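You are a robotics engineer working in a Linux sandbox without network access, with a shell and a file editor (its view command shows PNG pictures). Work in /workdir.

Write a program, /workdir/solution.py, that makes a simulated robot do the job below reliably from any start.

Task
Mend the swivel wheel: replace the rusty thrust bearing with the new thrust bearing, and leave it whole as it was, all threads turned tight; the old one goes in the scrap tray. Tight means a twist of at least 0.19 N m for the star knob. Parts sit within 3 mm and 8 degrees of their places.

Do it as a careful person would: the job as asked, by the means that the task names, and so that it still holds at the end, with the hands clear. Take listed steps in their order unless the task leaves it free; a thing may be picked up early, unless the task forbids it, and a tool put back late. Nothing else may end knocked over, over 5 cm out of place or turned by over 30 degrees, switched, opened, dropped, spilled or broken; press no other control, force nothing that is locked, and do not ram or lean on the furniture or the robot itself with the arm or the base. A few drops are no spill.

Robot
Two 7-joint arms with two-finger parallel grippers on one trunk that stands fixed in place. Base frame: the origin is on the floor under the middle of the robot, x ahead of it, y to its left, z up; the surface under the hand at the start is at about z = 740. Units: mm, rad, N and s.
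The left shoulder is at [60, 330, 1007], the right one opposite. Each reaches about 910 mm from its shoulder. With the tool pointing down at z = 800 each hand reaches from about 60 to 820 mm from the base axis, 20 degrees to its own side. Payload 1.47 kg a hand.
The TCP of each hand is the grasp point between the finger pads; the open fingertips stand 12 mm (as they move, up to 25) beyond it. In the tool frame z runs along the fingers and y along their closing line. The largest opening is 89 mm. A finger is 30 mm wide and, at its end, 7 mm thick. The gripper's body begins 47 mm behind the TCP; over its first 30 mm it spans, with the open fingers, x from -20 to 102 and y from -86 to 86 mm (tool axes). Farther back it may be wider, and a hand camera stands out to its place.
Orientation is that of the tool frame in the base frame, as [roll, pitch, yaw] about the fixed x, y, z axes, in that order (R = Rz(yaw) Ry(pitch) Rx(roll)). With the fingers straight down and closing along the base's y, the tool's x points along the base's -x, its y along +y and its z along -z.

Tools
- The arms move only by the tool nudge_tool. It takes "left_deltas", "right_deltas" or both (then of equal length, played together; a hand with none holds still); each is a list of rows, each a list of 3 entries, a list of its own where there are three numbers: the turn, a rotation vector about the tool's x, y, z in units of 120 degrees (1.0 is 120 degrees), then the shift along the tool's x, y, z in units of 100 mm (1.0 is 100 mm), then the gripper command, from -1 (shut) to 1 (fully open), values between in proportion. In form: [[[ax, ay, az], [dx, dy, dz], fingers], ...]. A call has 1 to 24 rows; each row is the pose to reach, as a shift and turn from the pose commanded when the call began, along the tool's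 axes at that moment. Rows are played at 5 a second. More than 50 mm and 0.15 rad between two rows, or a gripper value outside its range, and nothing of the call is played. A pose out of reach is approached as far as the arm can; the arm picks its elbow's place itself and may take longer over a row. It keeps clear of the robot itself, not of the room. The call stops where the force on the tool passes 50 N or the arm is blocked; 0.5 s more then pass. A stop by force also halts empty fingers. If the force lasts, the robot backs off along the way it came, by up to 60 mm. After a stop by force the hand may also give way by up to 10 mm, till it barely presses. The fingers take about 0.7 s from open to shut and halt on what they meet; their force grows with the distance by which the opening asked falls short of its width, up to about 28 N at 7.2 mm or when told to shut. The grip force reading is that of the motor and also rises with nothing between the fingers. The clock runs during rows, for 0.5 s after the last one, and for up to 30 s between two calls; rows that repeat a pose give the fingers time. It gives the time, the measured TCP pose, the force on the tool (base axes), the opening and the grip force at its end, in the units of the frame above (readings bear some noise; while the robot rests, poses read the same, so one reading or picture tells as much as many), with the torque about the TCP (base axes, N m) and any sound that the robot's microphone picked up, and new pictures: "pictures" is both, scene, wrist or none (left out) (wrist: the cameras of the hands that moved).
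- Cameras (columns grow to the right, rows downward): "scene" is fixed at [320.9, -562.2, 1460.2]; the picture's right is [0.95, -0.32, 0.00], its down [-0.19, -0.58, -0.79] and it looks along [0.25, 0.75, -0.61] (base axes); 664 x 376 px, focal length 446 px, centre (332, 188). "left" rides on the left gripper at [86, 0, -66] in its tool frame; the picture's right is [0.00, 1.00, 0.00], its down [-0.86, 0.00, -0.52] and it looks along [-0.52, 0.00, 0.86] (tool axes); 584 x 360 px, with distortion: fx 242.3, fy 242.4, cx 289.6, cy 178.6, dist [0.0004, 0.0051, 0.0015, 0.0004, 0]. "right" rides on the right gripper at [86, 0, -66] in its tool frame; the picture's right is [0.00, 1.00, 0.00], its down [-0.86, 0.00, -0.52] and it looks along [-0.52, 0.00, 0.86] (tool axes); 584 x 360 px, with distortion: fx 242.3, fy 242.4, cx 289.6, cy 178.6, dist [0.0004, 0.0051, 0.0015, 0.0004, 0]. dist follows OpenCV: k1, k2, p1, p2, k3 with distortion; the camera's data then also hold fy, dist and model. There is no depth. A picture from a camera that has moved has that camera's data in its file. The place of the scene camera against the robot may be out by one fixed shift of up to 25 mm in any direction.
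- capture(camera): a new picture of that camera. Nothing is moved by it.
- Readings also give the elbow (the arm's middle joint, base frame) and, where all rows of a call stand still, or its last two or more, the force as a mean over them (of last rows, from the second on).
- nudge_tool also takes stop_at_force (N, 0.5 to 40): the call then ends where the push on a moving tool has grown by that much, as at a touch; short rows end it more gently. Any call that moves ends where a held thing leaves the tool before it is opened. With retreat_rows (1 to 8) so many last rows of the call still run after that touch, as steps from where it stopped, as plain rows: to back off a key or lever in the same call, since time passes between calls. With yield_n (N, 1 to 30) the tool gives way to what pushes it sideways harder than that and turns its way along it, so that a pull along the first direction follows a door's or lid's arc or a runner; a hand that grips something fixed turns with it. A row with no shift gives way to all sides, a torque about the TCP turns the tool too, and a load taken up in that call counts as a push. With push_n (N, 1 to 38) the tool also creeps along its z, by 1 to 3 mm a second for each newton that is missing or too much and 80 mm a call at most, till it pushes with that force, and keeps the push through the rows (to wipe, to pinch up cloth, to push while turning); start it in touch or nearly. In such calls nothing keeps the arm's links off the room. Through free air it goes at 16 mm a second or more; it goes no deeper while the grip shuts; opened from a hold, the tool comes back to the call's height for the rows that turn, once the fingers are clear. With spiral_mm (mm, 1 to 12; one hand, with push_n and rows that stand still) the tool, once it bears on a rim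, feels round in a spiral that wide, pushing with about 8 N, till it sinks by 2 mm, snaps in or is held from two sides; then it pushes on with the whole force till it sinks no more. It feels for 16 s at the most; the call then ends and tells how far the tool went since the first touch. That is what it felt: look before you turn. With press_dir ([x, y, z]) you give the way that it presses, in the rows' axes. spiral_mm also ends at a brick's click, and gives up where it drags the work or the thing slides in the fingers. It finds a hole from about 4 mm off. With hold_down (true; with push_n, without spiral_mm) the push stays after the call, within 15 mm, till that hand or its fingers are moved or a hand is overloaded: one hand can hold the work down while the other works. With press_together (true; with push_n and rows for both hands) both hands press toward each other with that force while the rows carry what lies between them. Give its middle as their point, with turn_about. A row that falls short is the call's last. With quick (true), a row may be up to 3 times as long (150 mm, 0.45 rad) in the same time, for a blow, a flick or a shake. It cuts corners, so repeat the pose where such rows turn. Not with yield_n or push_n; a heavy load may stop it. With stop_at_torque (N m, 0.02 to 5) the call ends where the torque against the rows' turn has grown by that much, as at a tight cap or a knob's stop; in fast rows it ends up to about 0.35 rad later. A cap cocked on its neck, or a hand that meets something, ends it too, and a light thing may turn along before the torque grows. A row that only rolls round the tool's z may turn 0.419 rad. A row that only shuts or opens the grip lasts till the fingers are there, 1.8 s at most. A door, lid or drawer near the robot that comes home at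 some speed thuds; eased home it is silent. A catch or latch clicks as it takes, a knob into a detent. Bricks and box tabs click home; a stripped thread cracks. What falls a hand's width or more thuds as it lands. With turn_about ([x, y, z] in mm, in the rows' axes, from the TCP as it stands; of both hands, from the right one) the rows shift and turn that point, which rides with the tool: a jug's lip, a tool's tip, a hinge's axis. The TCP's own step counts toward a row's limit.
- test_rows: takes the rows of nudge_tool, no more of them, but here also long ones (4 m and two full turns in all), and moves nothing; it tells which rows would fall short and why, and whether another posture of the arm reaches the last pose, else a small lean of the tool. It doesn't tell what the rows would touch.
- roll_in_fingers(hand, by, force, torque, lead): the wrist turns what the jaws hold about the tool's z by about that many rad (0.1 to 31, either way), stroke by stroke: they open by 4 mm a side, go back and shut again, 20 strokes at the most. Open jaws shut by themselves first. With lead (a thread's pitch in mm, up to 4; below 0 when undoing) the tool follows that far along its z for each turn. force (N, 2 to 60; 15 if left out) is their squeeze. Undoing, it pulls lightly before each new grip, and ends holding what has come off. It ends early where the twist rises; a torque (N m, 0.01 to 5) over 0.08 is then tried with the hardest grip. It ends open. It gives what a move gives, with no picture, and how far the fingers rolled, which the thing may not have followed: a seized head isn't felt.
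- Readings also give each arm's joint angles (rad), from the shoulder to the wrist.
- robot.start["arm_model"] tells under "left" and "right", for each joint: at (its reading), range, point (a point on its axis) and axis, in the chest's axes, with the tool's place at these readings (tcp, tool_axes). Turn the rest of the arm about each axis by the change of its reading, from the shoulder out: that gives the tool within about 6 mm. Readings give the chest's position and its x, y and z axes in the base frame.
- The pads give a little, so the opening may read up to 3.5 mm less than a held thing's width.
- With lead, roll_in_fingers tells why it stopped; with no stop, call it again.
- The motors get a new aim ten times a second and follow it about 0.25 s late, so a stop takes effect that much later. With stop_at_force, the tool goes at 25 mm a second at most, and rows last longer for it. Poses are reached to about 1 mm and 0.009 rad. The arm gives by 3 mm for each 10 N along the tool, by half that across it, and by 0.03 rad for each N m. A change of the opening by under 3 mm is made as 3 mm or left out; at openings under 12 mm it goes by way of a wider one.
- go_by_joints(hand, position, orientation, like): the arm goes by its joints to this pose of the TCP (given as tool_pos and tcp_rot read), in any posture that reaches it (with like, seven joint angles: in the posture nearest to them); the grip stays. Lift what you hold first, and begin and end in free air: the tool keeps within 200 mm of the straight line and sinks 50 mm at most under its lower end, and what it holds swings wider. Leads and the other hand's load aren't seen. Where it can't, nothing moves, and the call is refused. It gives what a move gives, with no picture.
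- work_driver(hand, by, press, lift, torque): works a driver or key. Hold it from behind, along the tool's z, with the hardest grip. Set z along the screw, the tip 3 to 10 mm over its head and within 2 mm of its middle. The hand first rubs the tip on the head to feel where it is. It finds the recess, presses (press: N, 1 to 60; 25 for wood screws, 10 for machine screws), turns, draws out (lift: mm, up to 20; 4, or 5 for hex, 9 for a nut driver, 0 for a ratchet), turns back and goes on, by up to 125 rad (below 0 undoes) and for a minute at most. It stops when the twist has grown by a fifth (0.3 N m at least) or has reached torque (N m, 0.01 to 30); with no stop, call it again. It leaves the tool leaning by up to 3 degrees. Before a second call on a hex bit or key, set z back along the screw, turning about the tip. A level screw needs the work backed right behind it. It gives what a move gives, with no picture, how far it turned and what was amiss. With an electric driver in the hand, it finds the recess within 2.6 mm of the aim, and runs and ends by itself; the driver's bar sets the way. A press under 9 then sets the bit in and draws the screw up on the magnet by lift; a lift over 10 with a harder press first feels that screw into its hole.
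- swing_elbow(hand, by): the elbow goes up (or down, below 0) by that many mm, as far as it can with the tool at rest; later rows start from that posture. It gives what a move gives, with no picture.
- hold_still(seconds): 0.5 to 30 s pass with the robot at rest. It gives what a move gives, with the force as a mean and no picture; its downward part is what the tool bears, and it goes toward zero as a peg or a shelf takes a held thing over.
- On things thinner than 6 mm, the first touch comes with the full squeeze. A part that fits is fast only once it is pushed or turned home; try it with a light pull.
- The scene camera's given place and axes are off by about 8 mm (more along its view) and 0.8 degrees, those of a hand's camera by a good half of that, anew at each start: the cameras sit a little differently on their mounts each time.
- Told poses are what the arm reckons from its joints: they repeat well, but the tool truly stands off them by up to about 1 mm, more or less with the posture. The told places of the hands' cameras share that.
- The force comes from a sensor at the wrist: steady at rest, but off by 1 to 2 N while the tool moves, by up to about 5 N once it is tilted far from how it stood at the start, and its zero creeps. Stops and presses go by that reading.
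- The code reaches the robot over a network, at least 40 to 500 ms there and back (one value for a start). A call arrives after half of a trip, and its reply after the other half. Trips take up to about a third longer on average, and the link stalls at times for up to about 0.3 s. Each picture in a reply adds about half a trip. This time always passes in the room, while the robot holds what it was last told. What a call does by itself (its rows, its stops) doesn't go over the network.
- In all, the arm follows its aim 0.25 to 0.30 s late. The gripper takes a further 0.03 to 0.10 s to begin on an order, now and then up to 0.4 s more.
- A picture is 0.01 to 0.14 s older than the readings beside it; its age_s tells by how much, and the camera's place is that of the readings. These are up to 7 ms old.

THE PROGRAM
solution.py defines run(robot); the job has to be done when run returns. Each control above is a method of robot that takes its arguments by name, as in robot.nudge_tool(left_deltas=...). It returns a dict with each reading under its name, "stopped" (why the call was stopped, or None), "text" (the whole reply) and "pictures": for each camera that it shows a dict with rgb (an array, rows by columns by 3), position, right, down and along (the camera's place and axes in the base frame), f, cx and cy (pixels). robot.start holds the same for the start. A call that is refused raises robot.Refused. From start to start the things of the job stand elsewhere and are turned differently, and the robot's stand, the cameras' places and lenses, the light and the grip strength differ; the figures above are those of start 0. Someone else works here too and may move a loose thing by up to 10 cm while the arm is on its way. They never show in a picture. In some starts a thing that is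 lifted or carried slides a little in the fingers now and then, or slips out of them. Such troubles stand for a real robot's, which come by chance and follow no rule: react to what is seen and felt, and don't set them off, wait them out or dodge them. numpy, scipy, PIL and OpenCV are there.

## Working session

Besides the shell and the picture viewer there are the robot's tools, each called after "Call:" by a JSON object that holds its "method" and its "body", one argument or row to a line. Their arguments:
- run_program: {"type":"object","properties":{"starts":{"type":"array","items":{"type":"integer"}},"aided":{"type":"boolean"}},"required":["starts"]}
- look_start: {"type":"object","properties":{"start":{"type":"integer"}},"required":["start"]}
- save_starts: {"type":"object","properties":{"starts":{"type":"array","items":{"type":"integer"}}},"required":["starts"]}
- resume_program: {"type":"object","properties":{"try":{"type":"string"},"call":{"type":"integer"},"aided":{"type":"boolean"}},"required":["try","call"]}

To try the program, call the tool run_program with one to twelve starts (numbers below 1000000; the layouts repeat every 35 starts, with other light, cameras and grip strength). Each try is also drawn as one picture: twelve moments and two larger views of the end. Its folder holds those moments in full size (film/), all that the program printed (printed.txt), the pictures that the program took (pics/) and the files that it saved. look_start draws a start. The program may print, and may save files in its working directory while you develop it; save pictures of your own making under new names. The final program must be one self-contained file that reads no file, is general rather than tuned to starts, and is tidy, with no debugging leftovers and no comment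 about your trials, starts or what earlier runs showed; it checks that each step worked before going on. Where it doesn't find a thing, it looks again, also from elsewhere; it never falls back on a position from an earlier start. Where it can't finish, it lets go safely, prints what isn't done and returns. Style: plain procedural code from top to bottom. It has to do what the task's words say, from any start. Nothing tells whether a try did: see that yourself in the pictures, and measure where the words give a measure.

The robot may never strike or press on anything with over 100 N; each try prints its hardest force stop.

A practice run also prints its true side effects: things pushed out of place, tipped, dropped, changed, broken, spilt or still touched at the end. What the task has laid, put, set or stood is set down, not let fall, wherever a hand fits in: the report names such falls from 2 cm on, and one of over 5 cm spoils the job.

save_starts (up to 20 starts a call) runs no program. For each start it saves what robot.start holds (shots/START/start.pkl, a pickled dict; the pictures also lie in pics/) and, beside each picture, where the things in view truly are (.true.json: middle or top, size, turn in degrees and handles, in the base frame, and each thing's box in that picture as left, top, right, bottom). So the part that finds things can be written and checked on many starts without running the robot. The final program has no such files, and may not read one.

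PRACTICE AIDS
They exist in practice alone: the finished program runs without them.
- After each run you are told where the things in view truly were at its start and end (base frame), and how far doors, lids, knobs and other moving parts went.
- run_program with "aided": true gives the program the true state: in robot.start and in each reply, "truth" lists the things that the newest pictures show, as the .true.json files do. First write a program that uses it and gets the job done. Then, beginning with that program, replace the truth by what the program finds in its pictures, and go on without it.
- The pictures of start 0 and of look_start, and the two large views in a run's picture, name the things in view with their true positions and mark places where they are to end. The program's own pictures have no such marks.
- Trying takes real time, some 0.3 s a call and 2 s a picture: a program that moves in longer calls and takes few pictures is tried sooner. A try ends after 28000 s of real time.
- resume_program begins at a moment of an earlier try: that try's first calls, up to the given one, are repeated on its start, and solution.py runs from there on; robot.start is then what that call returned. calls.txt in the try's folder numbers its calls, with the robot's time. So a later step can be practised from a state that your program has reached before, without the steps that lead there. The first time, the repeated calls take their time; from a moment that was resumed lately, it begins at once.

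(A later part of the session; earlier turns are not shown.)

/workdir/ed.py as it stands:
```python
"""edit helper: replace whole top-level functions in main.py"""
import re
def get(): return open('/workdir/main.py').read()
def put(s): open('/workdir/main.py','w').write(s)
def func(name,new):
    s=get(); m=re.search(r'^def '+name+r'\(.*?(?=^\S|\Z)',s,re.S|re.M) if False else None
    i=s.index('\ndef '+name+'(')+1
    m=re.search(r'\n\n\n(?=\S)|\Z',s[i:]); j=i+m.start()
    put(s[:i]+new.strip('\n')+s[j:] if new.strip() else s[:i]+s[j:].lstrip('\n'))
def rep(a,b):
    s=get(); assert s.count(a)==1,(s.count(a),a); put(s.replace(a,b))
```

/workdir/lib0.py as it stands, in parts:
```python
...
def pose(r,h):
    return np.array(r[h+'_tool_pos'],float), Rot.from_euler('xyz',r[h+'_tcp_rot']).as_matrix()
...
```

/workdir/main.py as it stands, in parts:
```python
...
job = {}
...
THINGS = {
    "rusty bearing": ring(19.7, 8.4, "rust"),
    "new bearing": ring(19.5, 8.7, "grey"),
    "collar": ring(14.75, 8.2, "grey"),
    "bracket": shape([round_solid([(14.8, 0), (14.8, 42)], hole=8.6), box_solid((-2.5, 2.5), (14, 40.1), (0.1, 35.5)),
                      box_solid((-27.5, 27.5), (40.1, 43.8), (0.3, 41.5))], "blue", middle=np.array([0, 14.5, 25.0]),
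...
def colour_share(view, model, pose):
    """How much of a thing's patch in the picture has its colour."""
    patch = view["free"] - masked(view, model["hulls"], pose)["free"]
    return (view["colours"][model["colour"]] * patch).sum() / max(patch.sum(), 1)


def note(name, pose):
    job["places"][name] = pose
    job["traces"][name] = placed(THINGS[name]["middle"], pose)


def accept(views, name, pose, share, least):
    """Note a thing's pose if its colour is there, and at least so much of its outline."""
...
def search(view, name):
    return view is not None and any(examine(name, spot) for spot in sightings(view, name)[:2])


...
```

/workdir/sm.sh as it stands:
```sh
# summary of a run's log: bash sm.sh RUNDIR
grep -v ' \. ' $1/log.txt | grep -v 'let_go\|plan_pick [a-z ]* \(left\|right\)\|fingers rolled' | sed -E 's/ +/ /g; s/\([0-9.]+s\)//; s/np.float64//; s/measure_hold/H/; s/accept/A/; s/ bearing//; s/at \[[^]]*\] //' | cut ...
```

Call:
{"method": "run_program", "body": {
  "starts": [23,44,45,53,101,104,125,126,127,128,129,131],
  "aided": true
}}

```text
start 23: the program ran to its end; ended at 757 s after 238 calls; force stops 0; side effects: none; picture: runs/019_start23/film.png
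truly, at the start (base frame, mm): new thrust bearing middle [497.0, -70.0, 758.0], turned -39.0 degrees; swivel bracket middle [575.0, -35.0, 898.0], turned -90.0 degrees; height collar middle [575.0, -50.0, 925.0], turned -90.0 degrees; star knob middle [575.0, -50.0, 945.0], turned -90.0 degrees; rusty thrust bearing middle [575.0, -50.0, 871.0], turned -90.0 degrees; scrap top [575.0, -275.0, 756.0], turned -90.0 degrees; swivel wheel fork middle [575.0, -82.0, 848.0], turned -90.0 degrees
truly, at the end (base frame, mm): new thrust bearing middle [575.0, -50.0, 871.0], turned -58.0 degrees; swivel bracket middle [575.0, -35.0, 898.0], turned -90.0 degrees; height collar middle [575.0, -50.0, 925.0], turned -96.0 degrees; star knob middle [575.0, -50.0, 945.0], turned 133.0 degrees; rusty thrust bearing middle [576.0, -277.0, 762.0], turned -60.0 degrees; scrap top [575.0, -275.0, 756.0], turned -90.0 degrees
Trying again: the collar slipped out of the fingers.
Trying again: the bracket slipped out of the fingers.
The new bearing is in, the knob is tight, and the rusty bearing is in the tray.

start 44: the program ran to its end; ended at 776 s after 272 calls; force stops 0; side effects: none; picture: runs/019_start44/film.png
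truly, at the start (base frame, mm): new thrust bearing middle [693.0, 37.0, 758.0], turned 28.0 degrees; swivel bracket middle [675.0, -35.0, 898.0], turned -90.0 degrees; height collar middle [675.0, -50.0, 925.0], turned -90.0 degrees; star knob middle [675.0, -50.0, 945.0], turned -90.0 degrees; rusty thrust bearing middle [675.0, -50.0, 871.0], turned -90.0 degrees; scrap top [675.0, -275.0, 756.0], turned -90.0 degrees
truly, at the end (base frame, mm): new thrust bearing middle [675.0, -50.0, 871.0], turned 28.0 degrees; swivel bracket middle [676.0, -36.0, 898.0], turned -92.0 degrees; height collar middle [676.0, -50.0, 925.0], turned -111.0 degrees; star knob middle [675.0, -50.0, 945.0], turned 45.0 degrees; rusty thrust bearing middle [673.0, -277.0, 762.0], turned 16.0 degrees; scrap top [675.0, -275.0, 756.0], turned -90.0 degrees
Trying again: the collar slipped out of the fingers.
Trying again: the collar slipped out of the fingers.
The new bearing is in, the knob is tight, and the rusty bearing is in the tray.

start 45: the program ran to its end; ended at 825 s after 292 calls; force stops 0; side effects: none; picture: runs/019_start45/film.png
truly, at the start (base frame, mm): new thrust bearing middle [571.0, 19.0, 758.0], turned 95.0 degrees; swivel bracket middle [575.0, -35.0, 898.0], turned -90.0 degrees; height collar middle [575.0, -50.0, 925.0], turned -90.0 degrees; star knob middle [575.0, -50.0, 945.0], turned -90.0 degrees; rusty thrust bearing middle [575.0, -50.0, 871.0], turned -90.0 degrees; scrap top [575.0, -275.0, 756.0], turned -90.0 degrees; swivel wheel fork middle [575.0, -82.0, 848.0], turned -90.0 degrees; scrap tray middle [575.0, -275.0, 766.0], turned -90.0 degrees
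truly, at the end (base frame, mm): new thrust bearing middle [575.0, -50.0, 871.0], turned 80.0 degrees; swivel bracket middle [575.0, -35.0, 898.0], turned -90.0 degrees; height collar middle [575.0, -50.0, 925.0], turned -89.0 degrees; star knob middle [575.0, -50.0, 945.0], turned 133.0 degrees; rusty thrust bearing middle [577.0, -272.0, 762.0], turned -179.0 degrees; scrap top [575.0, -275.0, 756.0], turned -90.0 degrees
Trying again: the knob slipped out of the fingers.
Trying again: the bracket slipped out of the fingers.
Trying again: the fingers missed the collar.
The new bearing is in, the knob is tight, and the rusty bearing is in the tray.

start 53: the program ran to its end; ended at 573 s after 305 calls; force stops 0; side effects: none; picture: runs/019_start53/film.png
truly, at the start (base frame, mm): new thrust bearing middle [502.0, -12.0, 758.0], turned 142.0 degrees; swivel bracket middle [575.0, 15.0, 898.0], turned -90.0 degrees; height collar middle [575.0, 0.0, 925.0], turned -90.0 degrees; star knob middle [575.0, 0.0, 945.0], turned -90.0 degrees; rusty thrust bearing middle [575.0, 0.0, 871.0], turned -90.0 degrees; scrap top [575.0, -225.0, 756.0], turned -90.0 degrees; swivel wheel fork middle [575.0, -32.0, 848.0], turned -90.0 degrees; swivel wheel kit board middle [615.0, 0.0, 800.0], turned -90.0 degrees
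truly, at the end (base frame, mm): new thrust bearing middle [502.0, -12.0, 758.0], turned 142.0 degrees; swivel bracket middle [575.0, 15.0, 898.0], turned -90.0 degrees; height collar middle [575.0, 0.0, 925.0], turned -90.0 degrees; star knob middle [575.0, 0.0, 945.0], turned -90.0 degrees; rusty thrust bearing middle [575.0, 0.0, 871.0], turned -90.0 degrees; scrap top [575.0, -225.0, 756.0], turned -90.0 degrees
Stopped: the new bearing isn't to be seen. Not done: knob to the table, collar to the table, bracket to the table, rusty bearing to the tray, new bearing to the stem, bracket to the stem, collar to the stem, knob to the stem, tightening the knob.

start 101: the program ran to its end; ended at 732 s after 240 calls; force stops 0; side effects: none; picture: runs/019_start101/film.png
truly, at the start (base frame, mm): new thrust bearing middle [562.0, 160.0, 758.0], turned 37.0 degrees; swivel bracket middle [625.0, 15.0, 898.0], turned -90.0 degrees; height collar middle [625.0, 0.0, 925.0], turned -90.0 degrees; star knob middle [625.0, 0.0, 945.0], turned -90.0 degrees; rusty thrust bearing middle [625.0, 0.0, 871.0], turned -90.0 degrees; scrap top [625.0, -225.0, 756.0], turned -90.0 degrees
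truly, at the end (base frame, mm): new thrust bearing middle [625.0, 0.0, 871.0], turned 61.0 degrees; swivel bracket middle [625.0, 14.0, 898.0], turned -89.0 degrees; height collar middle [625.0, 0.0, 925.0], turned -106.0 degrees; star knob middle [625.0, 0.0, 945.0], turned 58.0 degrees; rusty thrust bearing middle [625.0, -227.0, 762.0], turned -90.0 degrees; scrap top [625.0, -225.0, 756.0], turned -90.0 degrees
Trying again: the bracket slipped out of the fingers.
Trying again: the new bearing slipped out of the fingers.
The new bearing is in, the knob is tight, and the rusty bearing is in the tray.

start 104: the program ran to its end; ended at 824 s after 272 calls; force stops 0; side effects: none; picture: runs/019_start104/film.png
truly, at the start (base frame, mm): new thrust bearing middle [614.0, 175.0, 758.0], turned 106.0 degrees; swivel bracket middle [575.0, 115.0, 898.0], turned -90.0 degrees; height collar middle [575.0, 100.0, 925.0], turned -90.0 degrees; star knob middle [575.0, 100.0, 945.0], turned -90.0 degrees; rusty thrust bearing middle [575.0, 100.0, 871.0], turned -90.0 degrees; scrap top [575.0, -125.0, 756.0], turned -90.0 degrees; swivel wheel fork middle [575.0, 68.0, 848.0], turned -90.0 degrees; scrap tray middle [575.0, -125.0, 766.0], turned -90.0 degrees
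truly, at the end (base frame, mm): new thrust bearing middle [575.0, 100.0, 871.0], turned 107.0 degrees; swivel bracket middle [575.0, 114.0, 898.0], turned -90.0 degrees; height collar middle [575.0, 100.0, 925.0], turned -59.0 degrees; star knob middle [575.0, 100.0, 945.0], turned 110.0 degrees; rusty thrust bearing middle [573.0, -127.0, 762.0], turned -105.0 degrees; scrap top [575.0, -125.0, 756.0], turned -90.0 degrees
Trying again: the knob slipped out of the fingers.
Trying again: the collar slipped out of the fingers.
The new bearing is in, the knob is tight, and the rusty bearing is in the tray.

start 125: the program ran to its end; ended at 743 s after 214 calls; force stops 0; side effects: none; picture: runs/019_start125/film.png
truly, at the start (base frame, mm): new thrust bearing middle [532.0, 321.0, 758.0], turned -149.0 degrees; swivel bracket middle [575.0, 115.0, 898.0], turned -90.0 degrees; height collar middle [575.0, 100.0, 925.0], turned -90.0 degrees; star knob middle [575.0, 100.0, 945.0], turned -90.0 degrees; rusty thrust bearing middle [575.0, 100.0, 871.0], turned -90.0 degrees; scrap top [575.0, -125.0, 756.0], turned -90.0 degrees; swivel wheel fork middle [575.0, 68.0, 848.0], turned -90.0 degrees; scrap tray middle [575.0, -125.0, 766.0], turned -90.0 degrees
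truly, at the end (base frame, mm): new thrust bearing middle [575.0, 99.0, 871.0], turned -148.0 degrees; swivel bracket middle [575.0, 114.0, 898.0], turned -90.0 degrees; height collar middle [575.0, 99.0, 925.0], turned -104.0 degrees; star knob middle [575.0, 100.0, 945.0], turned 148.0 degrees; rusty thrust bearing middle [574.0, -127.0, 762.0], turned -105.0 degrees; scrap top [575.0, -125.0, 756.0], turned -90.0 degrees
The new bearing is in, the knob is tight, and the rusty bearing is in the tray.

start 126: the program ran to its end; ended at 833 s after 248 calls; force stops 0; side effects: none; picture: runs/019_start126/film.png
truly, at the start (base frame, mm): new thrust bearing middle [441.0, 275.0, 746.0], turned -31.0 degrees; swivel bracket middle [625.0, 165.0, 898.0], turned -90.0 degrees; height collar middle [625.0, 150.0, 925.0], turned -90.0 degrees; star knob middle [625.0, 150.0, 945.0], turned -90.0 degrees; rusty thrust bearing middle [625.0, 150.0, 871.0], turned -90.0 degrees; scrap top [625.0, -75.0, 756.0], turned -90.0 degrees
truly, at the end (base frame, mm): new thrust bearing middle [625.0, 150.0, 871.0], turned -30.0 degrees; swivel bracket middle [625.0, 164.0, 898.0], turned -91.0 degrees; height collar middle [625.0, 150.0, 925.0], turned -88.0 degrees; star knob middle [625.0, 150.0, 945.0], turned -26.0 degrees; rusty thrust bearing middle [623.0, -77.0, 762.0], turned -90.0 degrees; scrap top [625.0, -75.0, 756.0], turned -90.0 degrees
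Trying again: the knob slipped out of the fingers.
Trying again: the collar slipped out of the fingers.
The new bearing is in, the knob is tight, and the rusty bearing is in the tray.

start 127: the program ran to its end; ended at 820 s after 251 calls; force stops 0; side effects: none; picture: runs/019_start127/film.png
truly, at the start (base frame, mm): new thrust bearing middle [583.0, 113.0, 758.0], turned 152.0 degrees; swivel bracket middle [675.0, 165.0, 898.0], turned -90.0 degrees; height collar middle [675.0, 150.0, 925.0], turned -90.0 degrees; star knob middle [675.0, 150.0, 945.0], turned -90.0 degrees; rusty thrust bearing middle [675.0, 150.0, 871.0], turned -90.0 degrees; scrap top [675.0, -75.0, 756.0], turned -90.0 degrees
truly, at the end (base frame, mm): new thrust bearing middle [675.0, 150.0, 871.0], turned 166.0 degrees; swivel bracket middle [675.0, 164.0, 898.0], turned -91.0 degrees; height collar middle [675.0, 150.0, 925.0], turned -106.0 degrees; star knob middle [675.0, 150.0, 945.0], turned 155.0 degrees; rusty thrust bearing middle [696.0, -112.0, 762.0], turned -164.0 degrees; scrap top [675.0, -75.0, 756.0], turned -90.0 degrees
Trying again: the rusty bearing slipped out of the fingers.
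Trying again: there is no room to take the rusty bearing.
Trying again: the new bearing slipped out of the fingers.
The new bearing is in, the knob is tight, and the rusty bearing is in the tray.

start 128: the program ran to its end; ended at 1023 s after 370 calls; force stops 0; side effects: none; picture: runs/019_start128/film.png
truly, at the start (base frame, mm): new thrust bearing middle [497.0, -70.0, 758.0], turned -39.0 degrees; swivel bracket middle [575.0, -35.0, 898.0], turned -90.0 degrees; height collar middle [575.0, -50.0, 925.0], turned -90.0 degrees; star knob middle [575.0, -50.0, 945.0], turned -90.0 degrees; rusty thrust bearing middle [575.0, -50.0, 871.0], turned -90.0 degrees; scrap top [575.0, -275.0, 756.0], turned -90.0 degrees; swivel wheel fork middle [575.0, -82.0, 848.0], turned -90.0 degrees
truly, at the end (base frame, mm): new thrust bearing middle [575.0, -50.0, 871.0], turned -45.0 degrees; swivel bracket middle [575.0, -36.0, 898.0], turned -90.0 degrees; height collar middle [575.0, -50.0, 925.0], turned -81.0 degrees; star knob middle [575.0, -50.0, 945.0], turned -13.0 degrees; rusty thrust bearing middle [578.0, -273.0, 762.0], turned -180.0 degrees; scrap top [575.0, -275.0, 756.0], turned -90.0 degrees
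Trying again: the knob slipped out of the fingers.
Trying again: the arm doesn't reach that far.
Trying again: the fingers missed the new bearing.
Trying again: the collar slipped out of the fingers.
The new bearing is in, the knob is tight, and the rusty bearing is in the tray.

start 129: the program ran to its end; ended at 899 s after 321 calls; force stops 0; side effects: none; picture: runs/019_start129/film.png
truly, at the start (base frame, mm): new thrust bearing middle [551.0, 193.0, 758.0], turned 15.0 degrees; swivel bracket middle [625.0, 65.0, 898.0], turned -90.0 degrees; height collar middle [625.0, 50.0, 925.0], turned -90.0 degrees; star knob middle [625.0, 50.0, 945.0], turned -90.0 degrees; rusty thrust bearing middle [625.0, 50.0, 871.0], turned -90.0 degrees; scrap top [625.0, -175.0, 756.0], turned -90.0 degrees; swivel wheel fork middle [625.0, 18.0, 848.0], turned -90.0 degrees
truly, at the end (base frame, mm): new thrust bearing middle [625.0, 49.0, 871.0], turned 35.0 degrees; swivel bracket middle [625.0, 64.0, 898.0], turned -90.0 degrees; height collar middle [625.0, 49.0, 925.0], turned -106.0 degrees; star knob middle [625.0, 50.0, 945.0], turned 109.0 degrees; rusty thrust bearing middle [623.0, -177.0, 762.0], turned -104.0 degrees; scrap top [625.0, -175.0, 756.0], turned -90.0 degrees
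Trying again: the new bearing slipped out of the fingers.
Trying again: the new bearing slipped out of the fingers.
Trying again: the bracket slipped out of the fingers.
Trying again: the collar slipped out of the fingers.
The new bearing is in, the knob is tight, and the rusty bearing is in the tray.

start 131: the program ran to its end; ended at 792 s after 228 calls; force stops 0; side effects: none; picture: runs/019_start131/film.png
truly, at the start (base frame, mm): new thrust bearing middle [641.0, 297.0, 758.0], turned 144.0 degrees; swivel bracket middle [625.0, 115.0, 898.0], turned -90.0 degrees; height collar middle [625.0, 100.0, 925.0], turned -90.0 degrees; star knob middle [625.0, 100.0, 945.0], turned -90.0 degrees; rusty thrust bearing middle [625.0, 100.0, 871.0], turned -90.0 degrees; scrap top [625.0, -125.0, 756.0], turned -90.0 degrees
truly, at the end (base frame, mm): new thrust bearing middle [625.0, 100.0, 871.0], turned 143.0 degrees; swivel bracket middle [625.0, 115.0, 898.0], turned -90.0 degrees; height collar middle [625.0, 100.0, 925.0], turned -90.0 degrees; star knob middle [625.0, 100.0, 945.0], turned 110.0 degrees; rusty thrust bearing middle [624.0, -126.0, 762.0], turned -105.0 degrees; scrap top [625.0, -125.0, 756.0], turned -90.0 degrees
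Trying again: the knob slipped out of the fingers.
The new bearing is in, the knob is tight, and the rusty bearing is in the tray.
```

```bash
cd /workdir; bash sm.sh runs/019_start53 130 | sed -n 9,40p; grep -A3 INJECTED runs/019_start127/log.txt | sed -E 's/ +/ /g; s/q \[[^]]*\]//' | cut -c1-150 | head -4
```

```text
 15 25.0 find ('tray',)
 19 31.2 = note tray tilt 0 ERR [-1.5 2. -1.6] ttilt 0 [0.64] 
 19 31.2 = A tray True x1 share 0.64 col 0.45 
 21 35.3 = note tray tilt 0 ERR [ 0.8 -1. -0.9] ttilt 0 [0.58, 0.62] 
 21 35.3 = A tray True x2 share 0.58 col 0.42 
 21 35.3 find ('new',)
 27 44.3 = A new False x1 share 0.71 col 0.10 tilt 0 ERR [0.9 0.3 0.7] ttilt 0 
 32 52.4 = A new False x1 share 0.18 col 0.00 tilt 90 ERR [ 178.1 -305.9 2.6] ttilt 0 
 37 60.9 = A new False x1 share 0.73 col 0.13 tilt 0 ERR [0.7 0.2 0.7] ttilt 0 
 42 70.5 = A new False x1 share 0.16 col 0.00 tilt 90 ERR [ 171.2 -300. 14.6] ttilt 0 
 47 78.8 = A new False x1 share 0.70 col 0.10 tilt 0 ERR [0.8 0. 0.7] ttilt 0 
 51 86.2 = A new False x1 share 0.16 col 0.00 tilt 90 ERR [ 170.6 -308.7 14.6] ttilt 0 
 55 95.3 = A new False x1 share 0.75 col 0.13 tilt 0 ERR [0.9 0. 0.8] ttilt 0 
 60 104.3 = A new False x1 share 0.03 col 0.00 tilt 90 ERR [ 223.7 -443.7 2.6] ttilt 0 
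 66 116.3 = A new False x1 share 0.66 col 0.11 tilt 0 ERR [1.4 0.7 0.6] ttilt 0 
 70 123.2 = A new False x1 share 0.67 col 0.10 tilt 0 ERR [ 1.5 -0. 0.6] ttilt 0 
 74 133.6 = A new False x1 share 0.08 col 1.00 tilt 90 ERR [ 120.4 -684. 2.6] ttilt 0 
 84 156.8 = A new False x1 share 0.02 col 0.00 tilt 90 ERR [233. -50.1 14.6] ttilt 0 
 92 167.2 = A new False x1 share 0.75 col 0.13 tilt 0 ERR [0.8 0.1 0.8] ttilt 0 
 97 178.6 = A new False x1 share 0.09 col 0.97 tilt 90 ERR [ 112. -668.5 2.6] ttilt 0 
102 188.8 = note new tilt 0 ERR [0. 0.4 1.1] ttilt 0 [0.02, 0.75, 0.09, 0.68] 
102 188.8 = A new True x1 share 0.68 col 0.31 
104 193.1 = A new False x2 share 0.69 col 0.21 tilt 0 ERR [0.1 0.6 1.3] ttilt 0 
111 203.8 TEXT right hand out of reach, approached as far as the arm can: row 3 (row 3: the arm is stretched; short by 3.0 mm and 
112 204.7 TEXT right hand out of reach, approached as far as the arm can: row 1 (row 1: the arm is stretched; short by 2.0 mm and 
114 212.1 calibrate left
120 219.0 = calibrate [ 85.4 2.6 -69.1] 
122 225.4 = A new False x1 share 0.21 col 0.81 tilt 90 ERR [151. 679.6 2.7] ttilt 0 
130 243.8 TEXT left hand out of reach, approached as far as the arm can: row 3 (row 3: the arm is stretched; short by 3.0 mm and 0
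131 244.7 TEXT left hand out of reach, approached as far as the arm can: row 1 (row 1: the arm is stretched; short by 2.0 mm and 0
133 247.0 TEXT left hand out of reach, approached as far as the arm can: row 1 (row 1: the arm is stretched; short by 4.0 mm and 0
134 248.4 TEXT left hand out of reach, approached as far as the arm can: row 1 (row 1: the arm is stretched; short by 8.0 mm and 0
```

```bash
cd /workdir && rm -f v/a.png; python t22.py 019/53:27:new 019/53:66:new 019/53:102:new 019/53:104:new | cut -c1-130; python - <<'E'
import re,glob,numpy as np
T=[];F=[]
for f in glob.glob('runs/019_*/log.txt'):
    L=open(f).read().split('\n')
    for i,l in enumerate(L):
        m=re.search(r'= accept ([a-z ]+) (True|False) x(\d) share ([\d.]+) col ([\d.]+)',l)
        if not m: continue
        src=L[i-1] if m[2]=='True' else l
        e=re.search(r'ERR \[([^\]]*)\]',src)
        if not e: continue
        e=np.abs(np.array(e[1].split(),float)).max()
        (T if e<9 else F).append(f"{m[4]} {m[5]} x{m[3]} {m[1][:4]} {m[2][0]} e{round(e)} {f[14:-8]}:{l.split()[0]}")
print(len(T),len(F))
print('true, low',*sorted(T)[:14],sep=' | ')
print('true, low col',*[t for t in sorted(T,key=lambda t:t[5:9]) if ' 53:' not in t][:8],sep=' | ')
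print('false, high',*sorted(F)[::-1][:20],sep=' | ')
E
grep -B1 -A3 "INJECTED DROP rusty" runs/019_start127/log.txt | sed -E 's/ +/ /g; s/q \[[^]]*\]//' | cut -c1-150
```

```text
019/53:27:new False [0.71] [502. -12. 758.] tilt 0 ([502.0, -12.0, 758.0], 0) dist 182
019/53:66:new False [0.66] [502. -12. 758.] tilt 0 ([502.0, -12.0, 758.0], 0) dist 182
019/53:102:new True [0.68] [502.  -11.6 759.1] tilt 0 ([502.0, -12.0, 758.0], 0) dist 187
019/53:104:new False [0.69] [502. -12. 758.] tilt 0 ([502.0, -12.0, 758.0], 0) dist 184
215 51
true, low | 0.12 0.62 x1 knob F e8 128:150 | 0.37 0.45 x1 brac F e2 45:113 | 0.45 0.53 x1 tray T e5 129:19 | 0.45 0.92 x1 knob T e5 126:191 | 0.46 0.65 x2 tray T e3 129:24 | 0.48 0.49 x1 new  T e3 104:41 | 0.49 0.68 x1 rust T e3 127:115 | 0.53 0.62 x2 tray T e3 44:20 | 0.54 0.41 x2 tray T e2 128:21 | 0.54 0.58 x2 tray T e2 45:21 | 0.55 0.29 x1 new  T e1 53:174 | 0.55 0.58 x2 tray T e2 101:21 | 0.55 0.63 x1 new  T e1 23:149 | 0.56 0.66 x1 new  T e2 127:165
true, low col | 0.72 0.19 x2 new  F e1 128:46 | 0.74 0.20 x2 new  F e1 128:29 | 0.70 0.24 x1 brac T e2 129:227 | 0.69 0.27 x1 new  T e2 23:26 | 0.73 0.28 x1 brac T e1 23:170 | 0.72 0.30 x1 new  T e1 128:44 | 0.70 0.30 x1 new  T e1 128:50 | 0.91 0.32 x1 brac T e1 45:126
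false, high | 0.93 0.37 x1 brac T e10 101:87 | 0.89 0.36 x2 brac T e9 101:89 | 0.57 0.06 x1 new  F e375 104:35 | 0.50 0.84 x1 knob T e14 126:52 | 0.46 0.86 x1 new  T e664 53:258 | 0.40 0.89 x1 knob T e430 128:98 | 0.35 0.25 x1 tray F e29 104:19 | 0.33 0.01 x1 brac F e29 45:124 | 0.32 0.69 x1 knob T e528 128:85 | 0.32 0.44 x1 new  F e12 104:29 | 0.31 0.24 x1 tray F e26 126:19 | 0.30 0.01 x1 new  F e530 129:48 | 0.27 0.49 x2 knob F e524 128:88 | 0.25 0.98 x1 new  F e688 53:166 | 0.25 0.44 x2 new  F e664 53:260 | 0.24 0.05 x1 new  F e285 53:218 | 0.22 0.89 x1 new  F e406 44:35 | 0.21 0.81 x1 new  F e680 53:122 | 0.21 0.29 x2 knob F e442 128:101 | 0.21 0.06 x1 new  F e286 53:140
```

View /workdir/v/a.png

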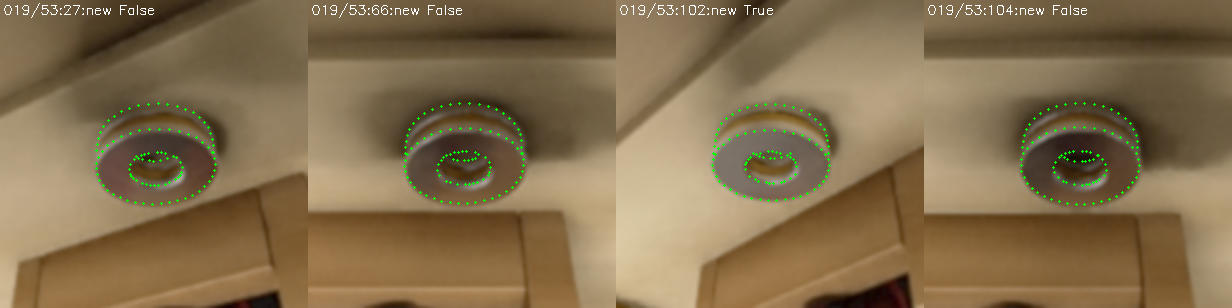

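```bash
cd /workdir && python - <<'E'
from ed import *
func('accept','''def accept(views, name, pose, share, least):
    """Note a thing's pose if its colour is there, and at least so much of its outline.

    Bare steel on the table may mirror what stands by it: there a clear outline does alone.
    """
    colour = np.mean([colour_share(view, THINGS[name], pose) for view in views])
    mirrors = THINGS[name]["colour"] == "grey" and pose[1][2] < job["stack"][1][2] - 20
    if not (share > least and colour > 0.22 and share + colour > least + 0.5 or mirrors and share > least + 0.18):
        return False
    note(name, pose)
    return True
''')
E
grep -B4 -A1 "!! put the rusty" runs/019_start127/log.txt | sed -E 's/ +/ /g; s/q \[[^]]*\]//' | cut -c1-170; bash sm.sh runs/019_start128 125 | grep -v "A [a-z]* True\|TEXT" | awk '$1>=70 && $1<=260' | cut -c1-125 | head -70
```

```text
 99 376.7 = measure_hold rusty bearing [0.65, 0.63, 0.79] mid [-14.3 -0.1 22.8] up -0.79 at [675.5 149. 959.2] tilt 0 ERR [ 0.5 -1. -0.8] ttilt 0 (0.1s)
 99 376.7 put ('rusty bearing', 'tray')
100 378.7 . l 2 [672.0 106.3 987.5 y223 l-0.78] w 38.4 F [ 1. -0.4 -0.4]  Tz 0.10 
101 381.4 . l 9 [670.6 -78.2 830.8 y210 l-0.79] w 0.0 F [ 0.6 -0.6 0.5]  Tz 0.09 STOP stopped in row 9 (left hand): the held thing left the tool; the commanded pose is no
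101 381.4 !! put the rusty bearing slipped out of the fingers
101 381.4 back_off 
 71 311.2 !! put the knob slipped out of the fingers
 71 311.2 back_off 
 73 314.3 find ('knob',)
 75 317.4 = A knob False x1 share 0.00 col 0.03 tilt 0 ERR [ 84.7 -381. 193. ] ttilt 180 
 85 329.7 = note knob tilt 57 ERR [ 85.6 -528.5 22. ] ttilt 180 [0.0, 0.05, 0.05, 0.32] 
 88 336.0 = A knob False x2 share 0.27 col 0.49 tilt 57 ERR [ 87. -524.4 20.7] ttilt 180 
 93 348.9 = A knob False x1 share 0.20 col 0.53 tilt 57 ERR [ -51. -354.7 9.4] ttilt 180 
 98 361.0 = note knob tilt 57 ERR [ 88.3 -430.1 135.2] ttilt 180 [0.27, 0.31, 0.2, 0.4] 
101 367.4 = A knob False x2 share 0.21 col 0.29 tilt 180 ERR [ 106.2 -442.5 12.9] ttilt 180 
103 376.5 = A knob False x1 share 0.02 col 0.03 tilt 0 ERR [ 84. -380.3 193. ] ttilt 180 
107 384.8 = note knob tilt 180 ERR [-2.1 -1. 0.6] ttilt 180 [0.02, 0.11, 0.07, 0.94] 
111 392.3 = note knob tilt 180 ERR [-2.2 -1. 0.4] ttilt 180 [0.95] 
111 392.3 pick ('knob', 'table')
117 407.0 !! pick the arm doesn't reach that far
117 407.0 back_off 
119 410.0 find ('knob',)
125 418.6 = note knob tilt 180 ERR [-1.3 -1.3 1.6] ttilt 180 [0.98] 
129 425.9 = note knob tilt 180 ERR [-1.3 -1.3 1.9] ttilt 180 [0.99] 
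129 425.9 pick ('knob', 'table')
133 434.9 = note knob tilt 180 ERR [-1.6 -0.9 1.3] ttilt 180 [0.93] 
138 444.9 = H knob [0.86, 0.9, 0.84] mid [-11.8 0.1 22.1] up 2.36 tilt 180 ERR [-1.3 -0.6 0.1] ttilt 180 
138 444.9 put ('knob', 'table')
144 454.2 = H knob [0.8, 0.5, 0.52] mid [-11.8 0.6 22. ] up 2.36 tilt 95 ERR [-1.2 0.2 -0. ] ttilt 95 
147 460.5 = note knob tilt 95 ERR [-1.3 -0.5 6.1] ttilt 97 [] 
150 465.3 = A knob False x1 share 0.12 col 0.62 tilt 95 ERR [-0. 2.2 7.7] ttilt 50 
150 465.3 find ('knob',)
154 471.1 = note knob tilt 57 ERR [-0. -1.6 5.3] ttilt 50 [0.12, 0.6] 
156 476.9 = note knob tilt 49 ERR [ 0. -3.4 3.5] ttilt 50 [0.53, 0.85] 
156 476.9 pick ('knob', 'table')
159 492.3 = note knob tilt 49 ERR [-0.4 -3.3 3.5] ttilt 50 [0.94] 
164 501.6 = H knob [0.95, 0.89, 0.92] mid [-0. 0. 15.] up -0.86 tilt 49 ERR [-0.5 -2.1 3.5] ttilt 50 
164 501.6 put ('knob', 'table')
167 507.2 = H knob [0.97, 0.97, 0.97] mid [ 0. 0. 15.] up -0.86 tilt 0 ERR [-0.2 -0.7 0.2] ttilt 1 
170 513.7 = note knob tilt 0 ERR [-0.5 -0.8 -0.1] ttilt 1 [] 
173 518.5 = note knob tilt 0 ERR [ 0.2 -0.5 0.8] ttilt 0 [0.99] 
173 518.5 transfer ('collar', 'table')
173 518.5 pick ('collar', 'table')
177 525.1 = note collar tilt 0 ERR [-0.3 -0.1 1.1] ttilt 0 [0.67, 0.52, 0.65] 
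182 534.6 = H collar [0.68, 0.69, 0.7] mid [-0.4 0.1 21.9] up -0.00 tilt 0 ERR [-0.7 0.7 0.8] ttilt 0 
182 534.6 put ('collar', 'table')
185 539.9 = H collar [0.6, 0.61, 0.67] mid [-0.4 -0. 21. ] up -0.00 tilt 0 ERR [-0.7 -0.2 1.5] ttilt 0 
188 545.6 = note collar tilt 0 ERR [0.2 0.2 1.2] ttilt 0 [] 
191 550.4 = note collar tilt 0 ERR [-0. 0.6 0.8] ttilt 0 [0.77] 
191 550.4 transfer ('bracket', 'table')
191 550.4 pick ('bracket', 'table')
195 557.0 = note bracket tilt 0 ERR [-1.4 0.6 1. ] ttilt 0 [0.89, 0.9, 0.91] 
200 568.5 = H bracket [0.8, 0.83, 0.84] mid [-0.1 0. 12.9] up 0.00 tilt 1 ERR [-1.2 0.5 0.1] ttilt 0 
200 568.5 put ('bracket', 'table')
203 573.7 = H bracket [0.82, 0.85, 0.86] mid [-0.2 0. 13. ] up 0.00 tilt 0 ERR [-0.5 0.5 0.4] ttilt 1 
206 580.0 = note bracket tilt 0 ERR [-1. -0.3 0.5] ttilt 0 [] 
209 584.8 = note bracket tilt 0 ERR [-1.4 0. 0.2] ttilt 0 [0.85] 
209 584.8 transfer ('rusty', 'tray')
209 584.8 pick ('rusty', 'tray')
211 590.2 = note rusty tilt 0 ERR [-0.7 0.7 1.2] ttilt 0 [0.87, 0.86, 0.93] 
216 601.8 = H rusty [0.75, 0.75, 0.74] mid [-12.4 0.1 22.1] up -0.78 tilt 0 ERR [-0.2 0.2 0.2] ttilt 0 
216 601.8 put ('rusty', 'tray')
221 609.3 = H rusty [0.65, 0.59, 0.79] mid [-14.2 0.1 23.8] up -0.78 tilt 0 ERR [-0.5 0.6 0.5] ttilt 4 
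221 609.3 = note tray tilt 0 ERR [2.4 3.1 1.1] ttilt 0 [0.85] 
224 614.8 = note rusty tilt 0 ERR [-0.1 0.2 0.4] ttilt 4 [] 
227 620.0 = note tray tilt 0 ERR [ 1.4 2.4 -2. ] ttilt 0 [0.82] 
228 621.0 = note rusty tilt 0 ERR [-0.8 1. -2.6] ttilt 0 [0.69] 
228 621.0 transfer ('new', 'stem')
228 621.0 pick ('new', 'stem')
236 639.1 = note new tilt 0 ERR [0.2 0.9 1.2] ttilt 0 [0.71] 
239 644.9 !! pick the fingers missed the new
239 644.9 back_off 
241 648.0 find ('new',)
246 655.1 = note new tilt 0 ERR [-0. 1.2 0.8] ttilt 0 [0.66] 
248 659.3 = note new tilt 0 ERR [-0.7 1. 1.4] ttilt 0 [0.65] 
248 659.3 pick ('new', 'stem')
```

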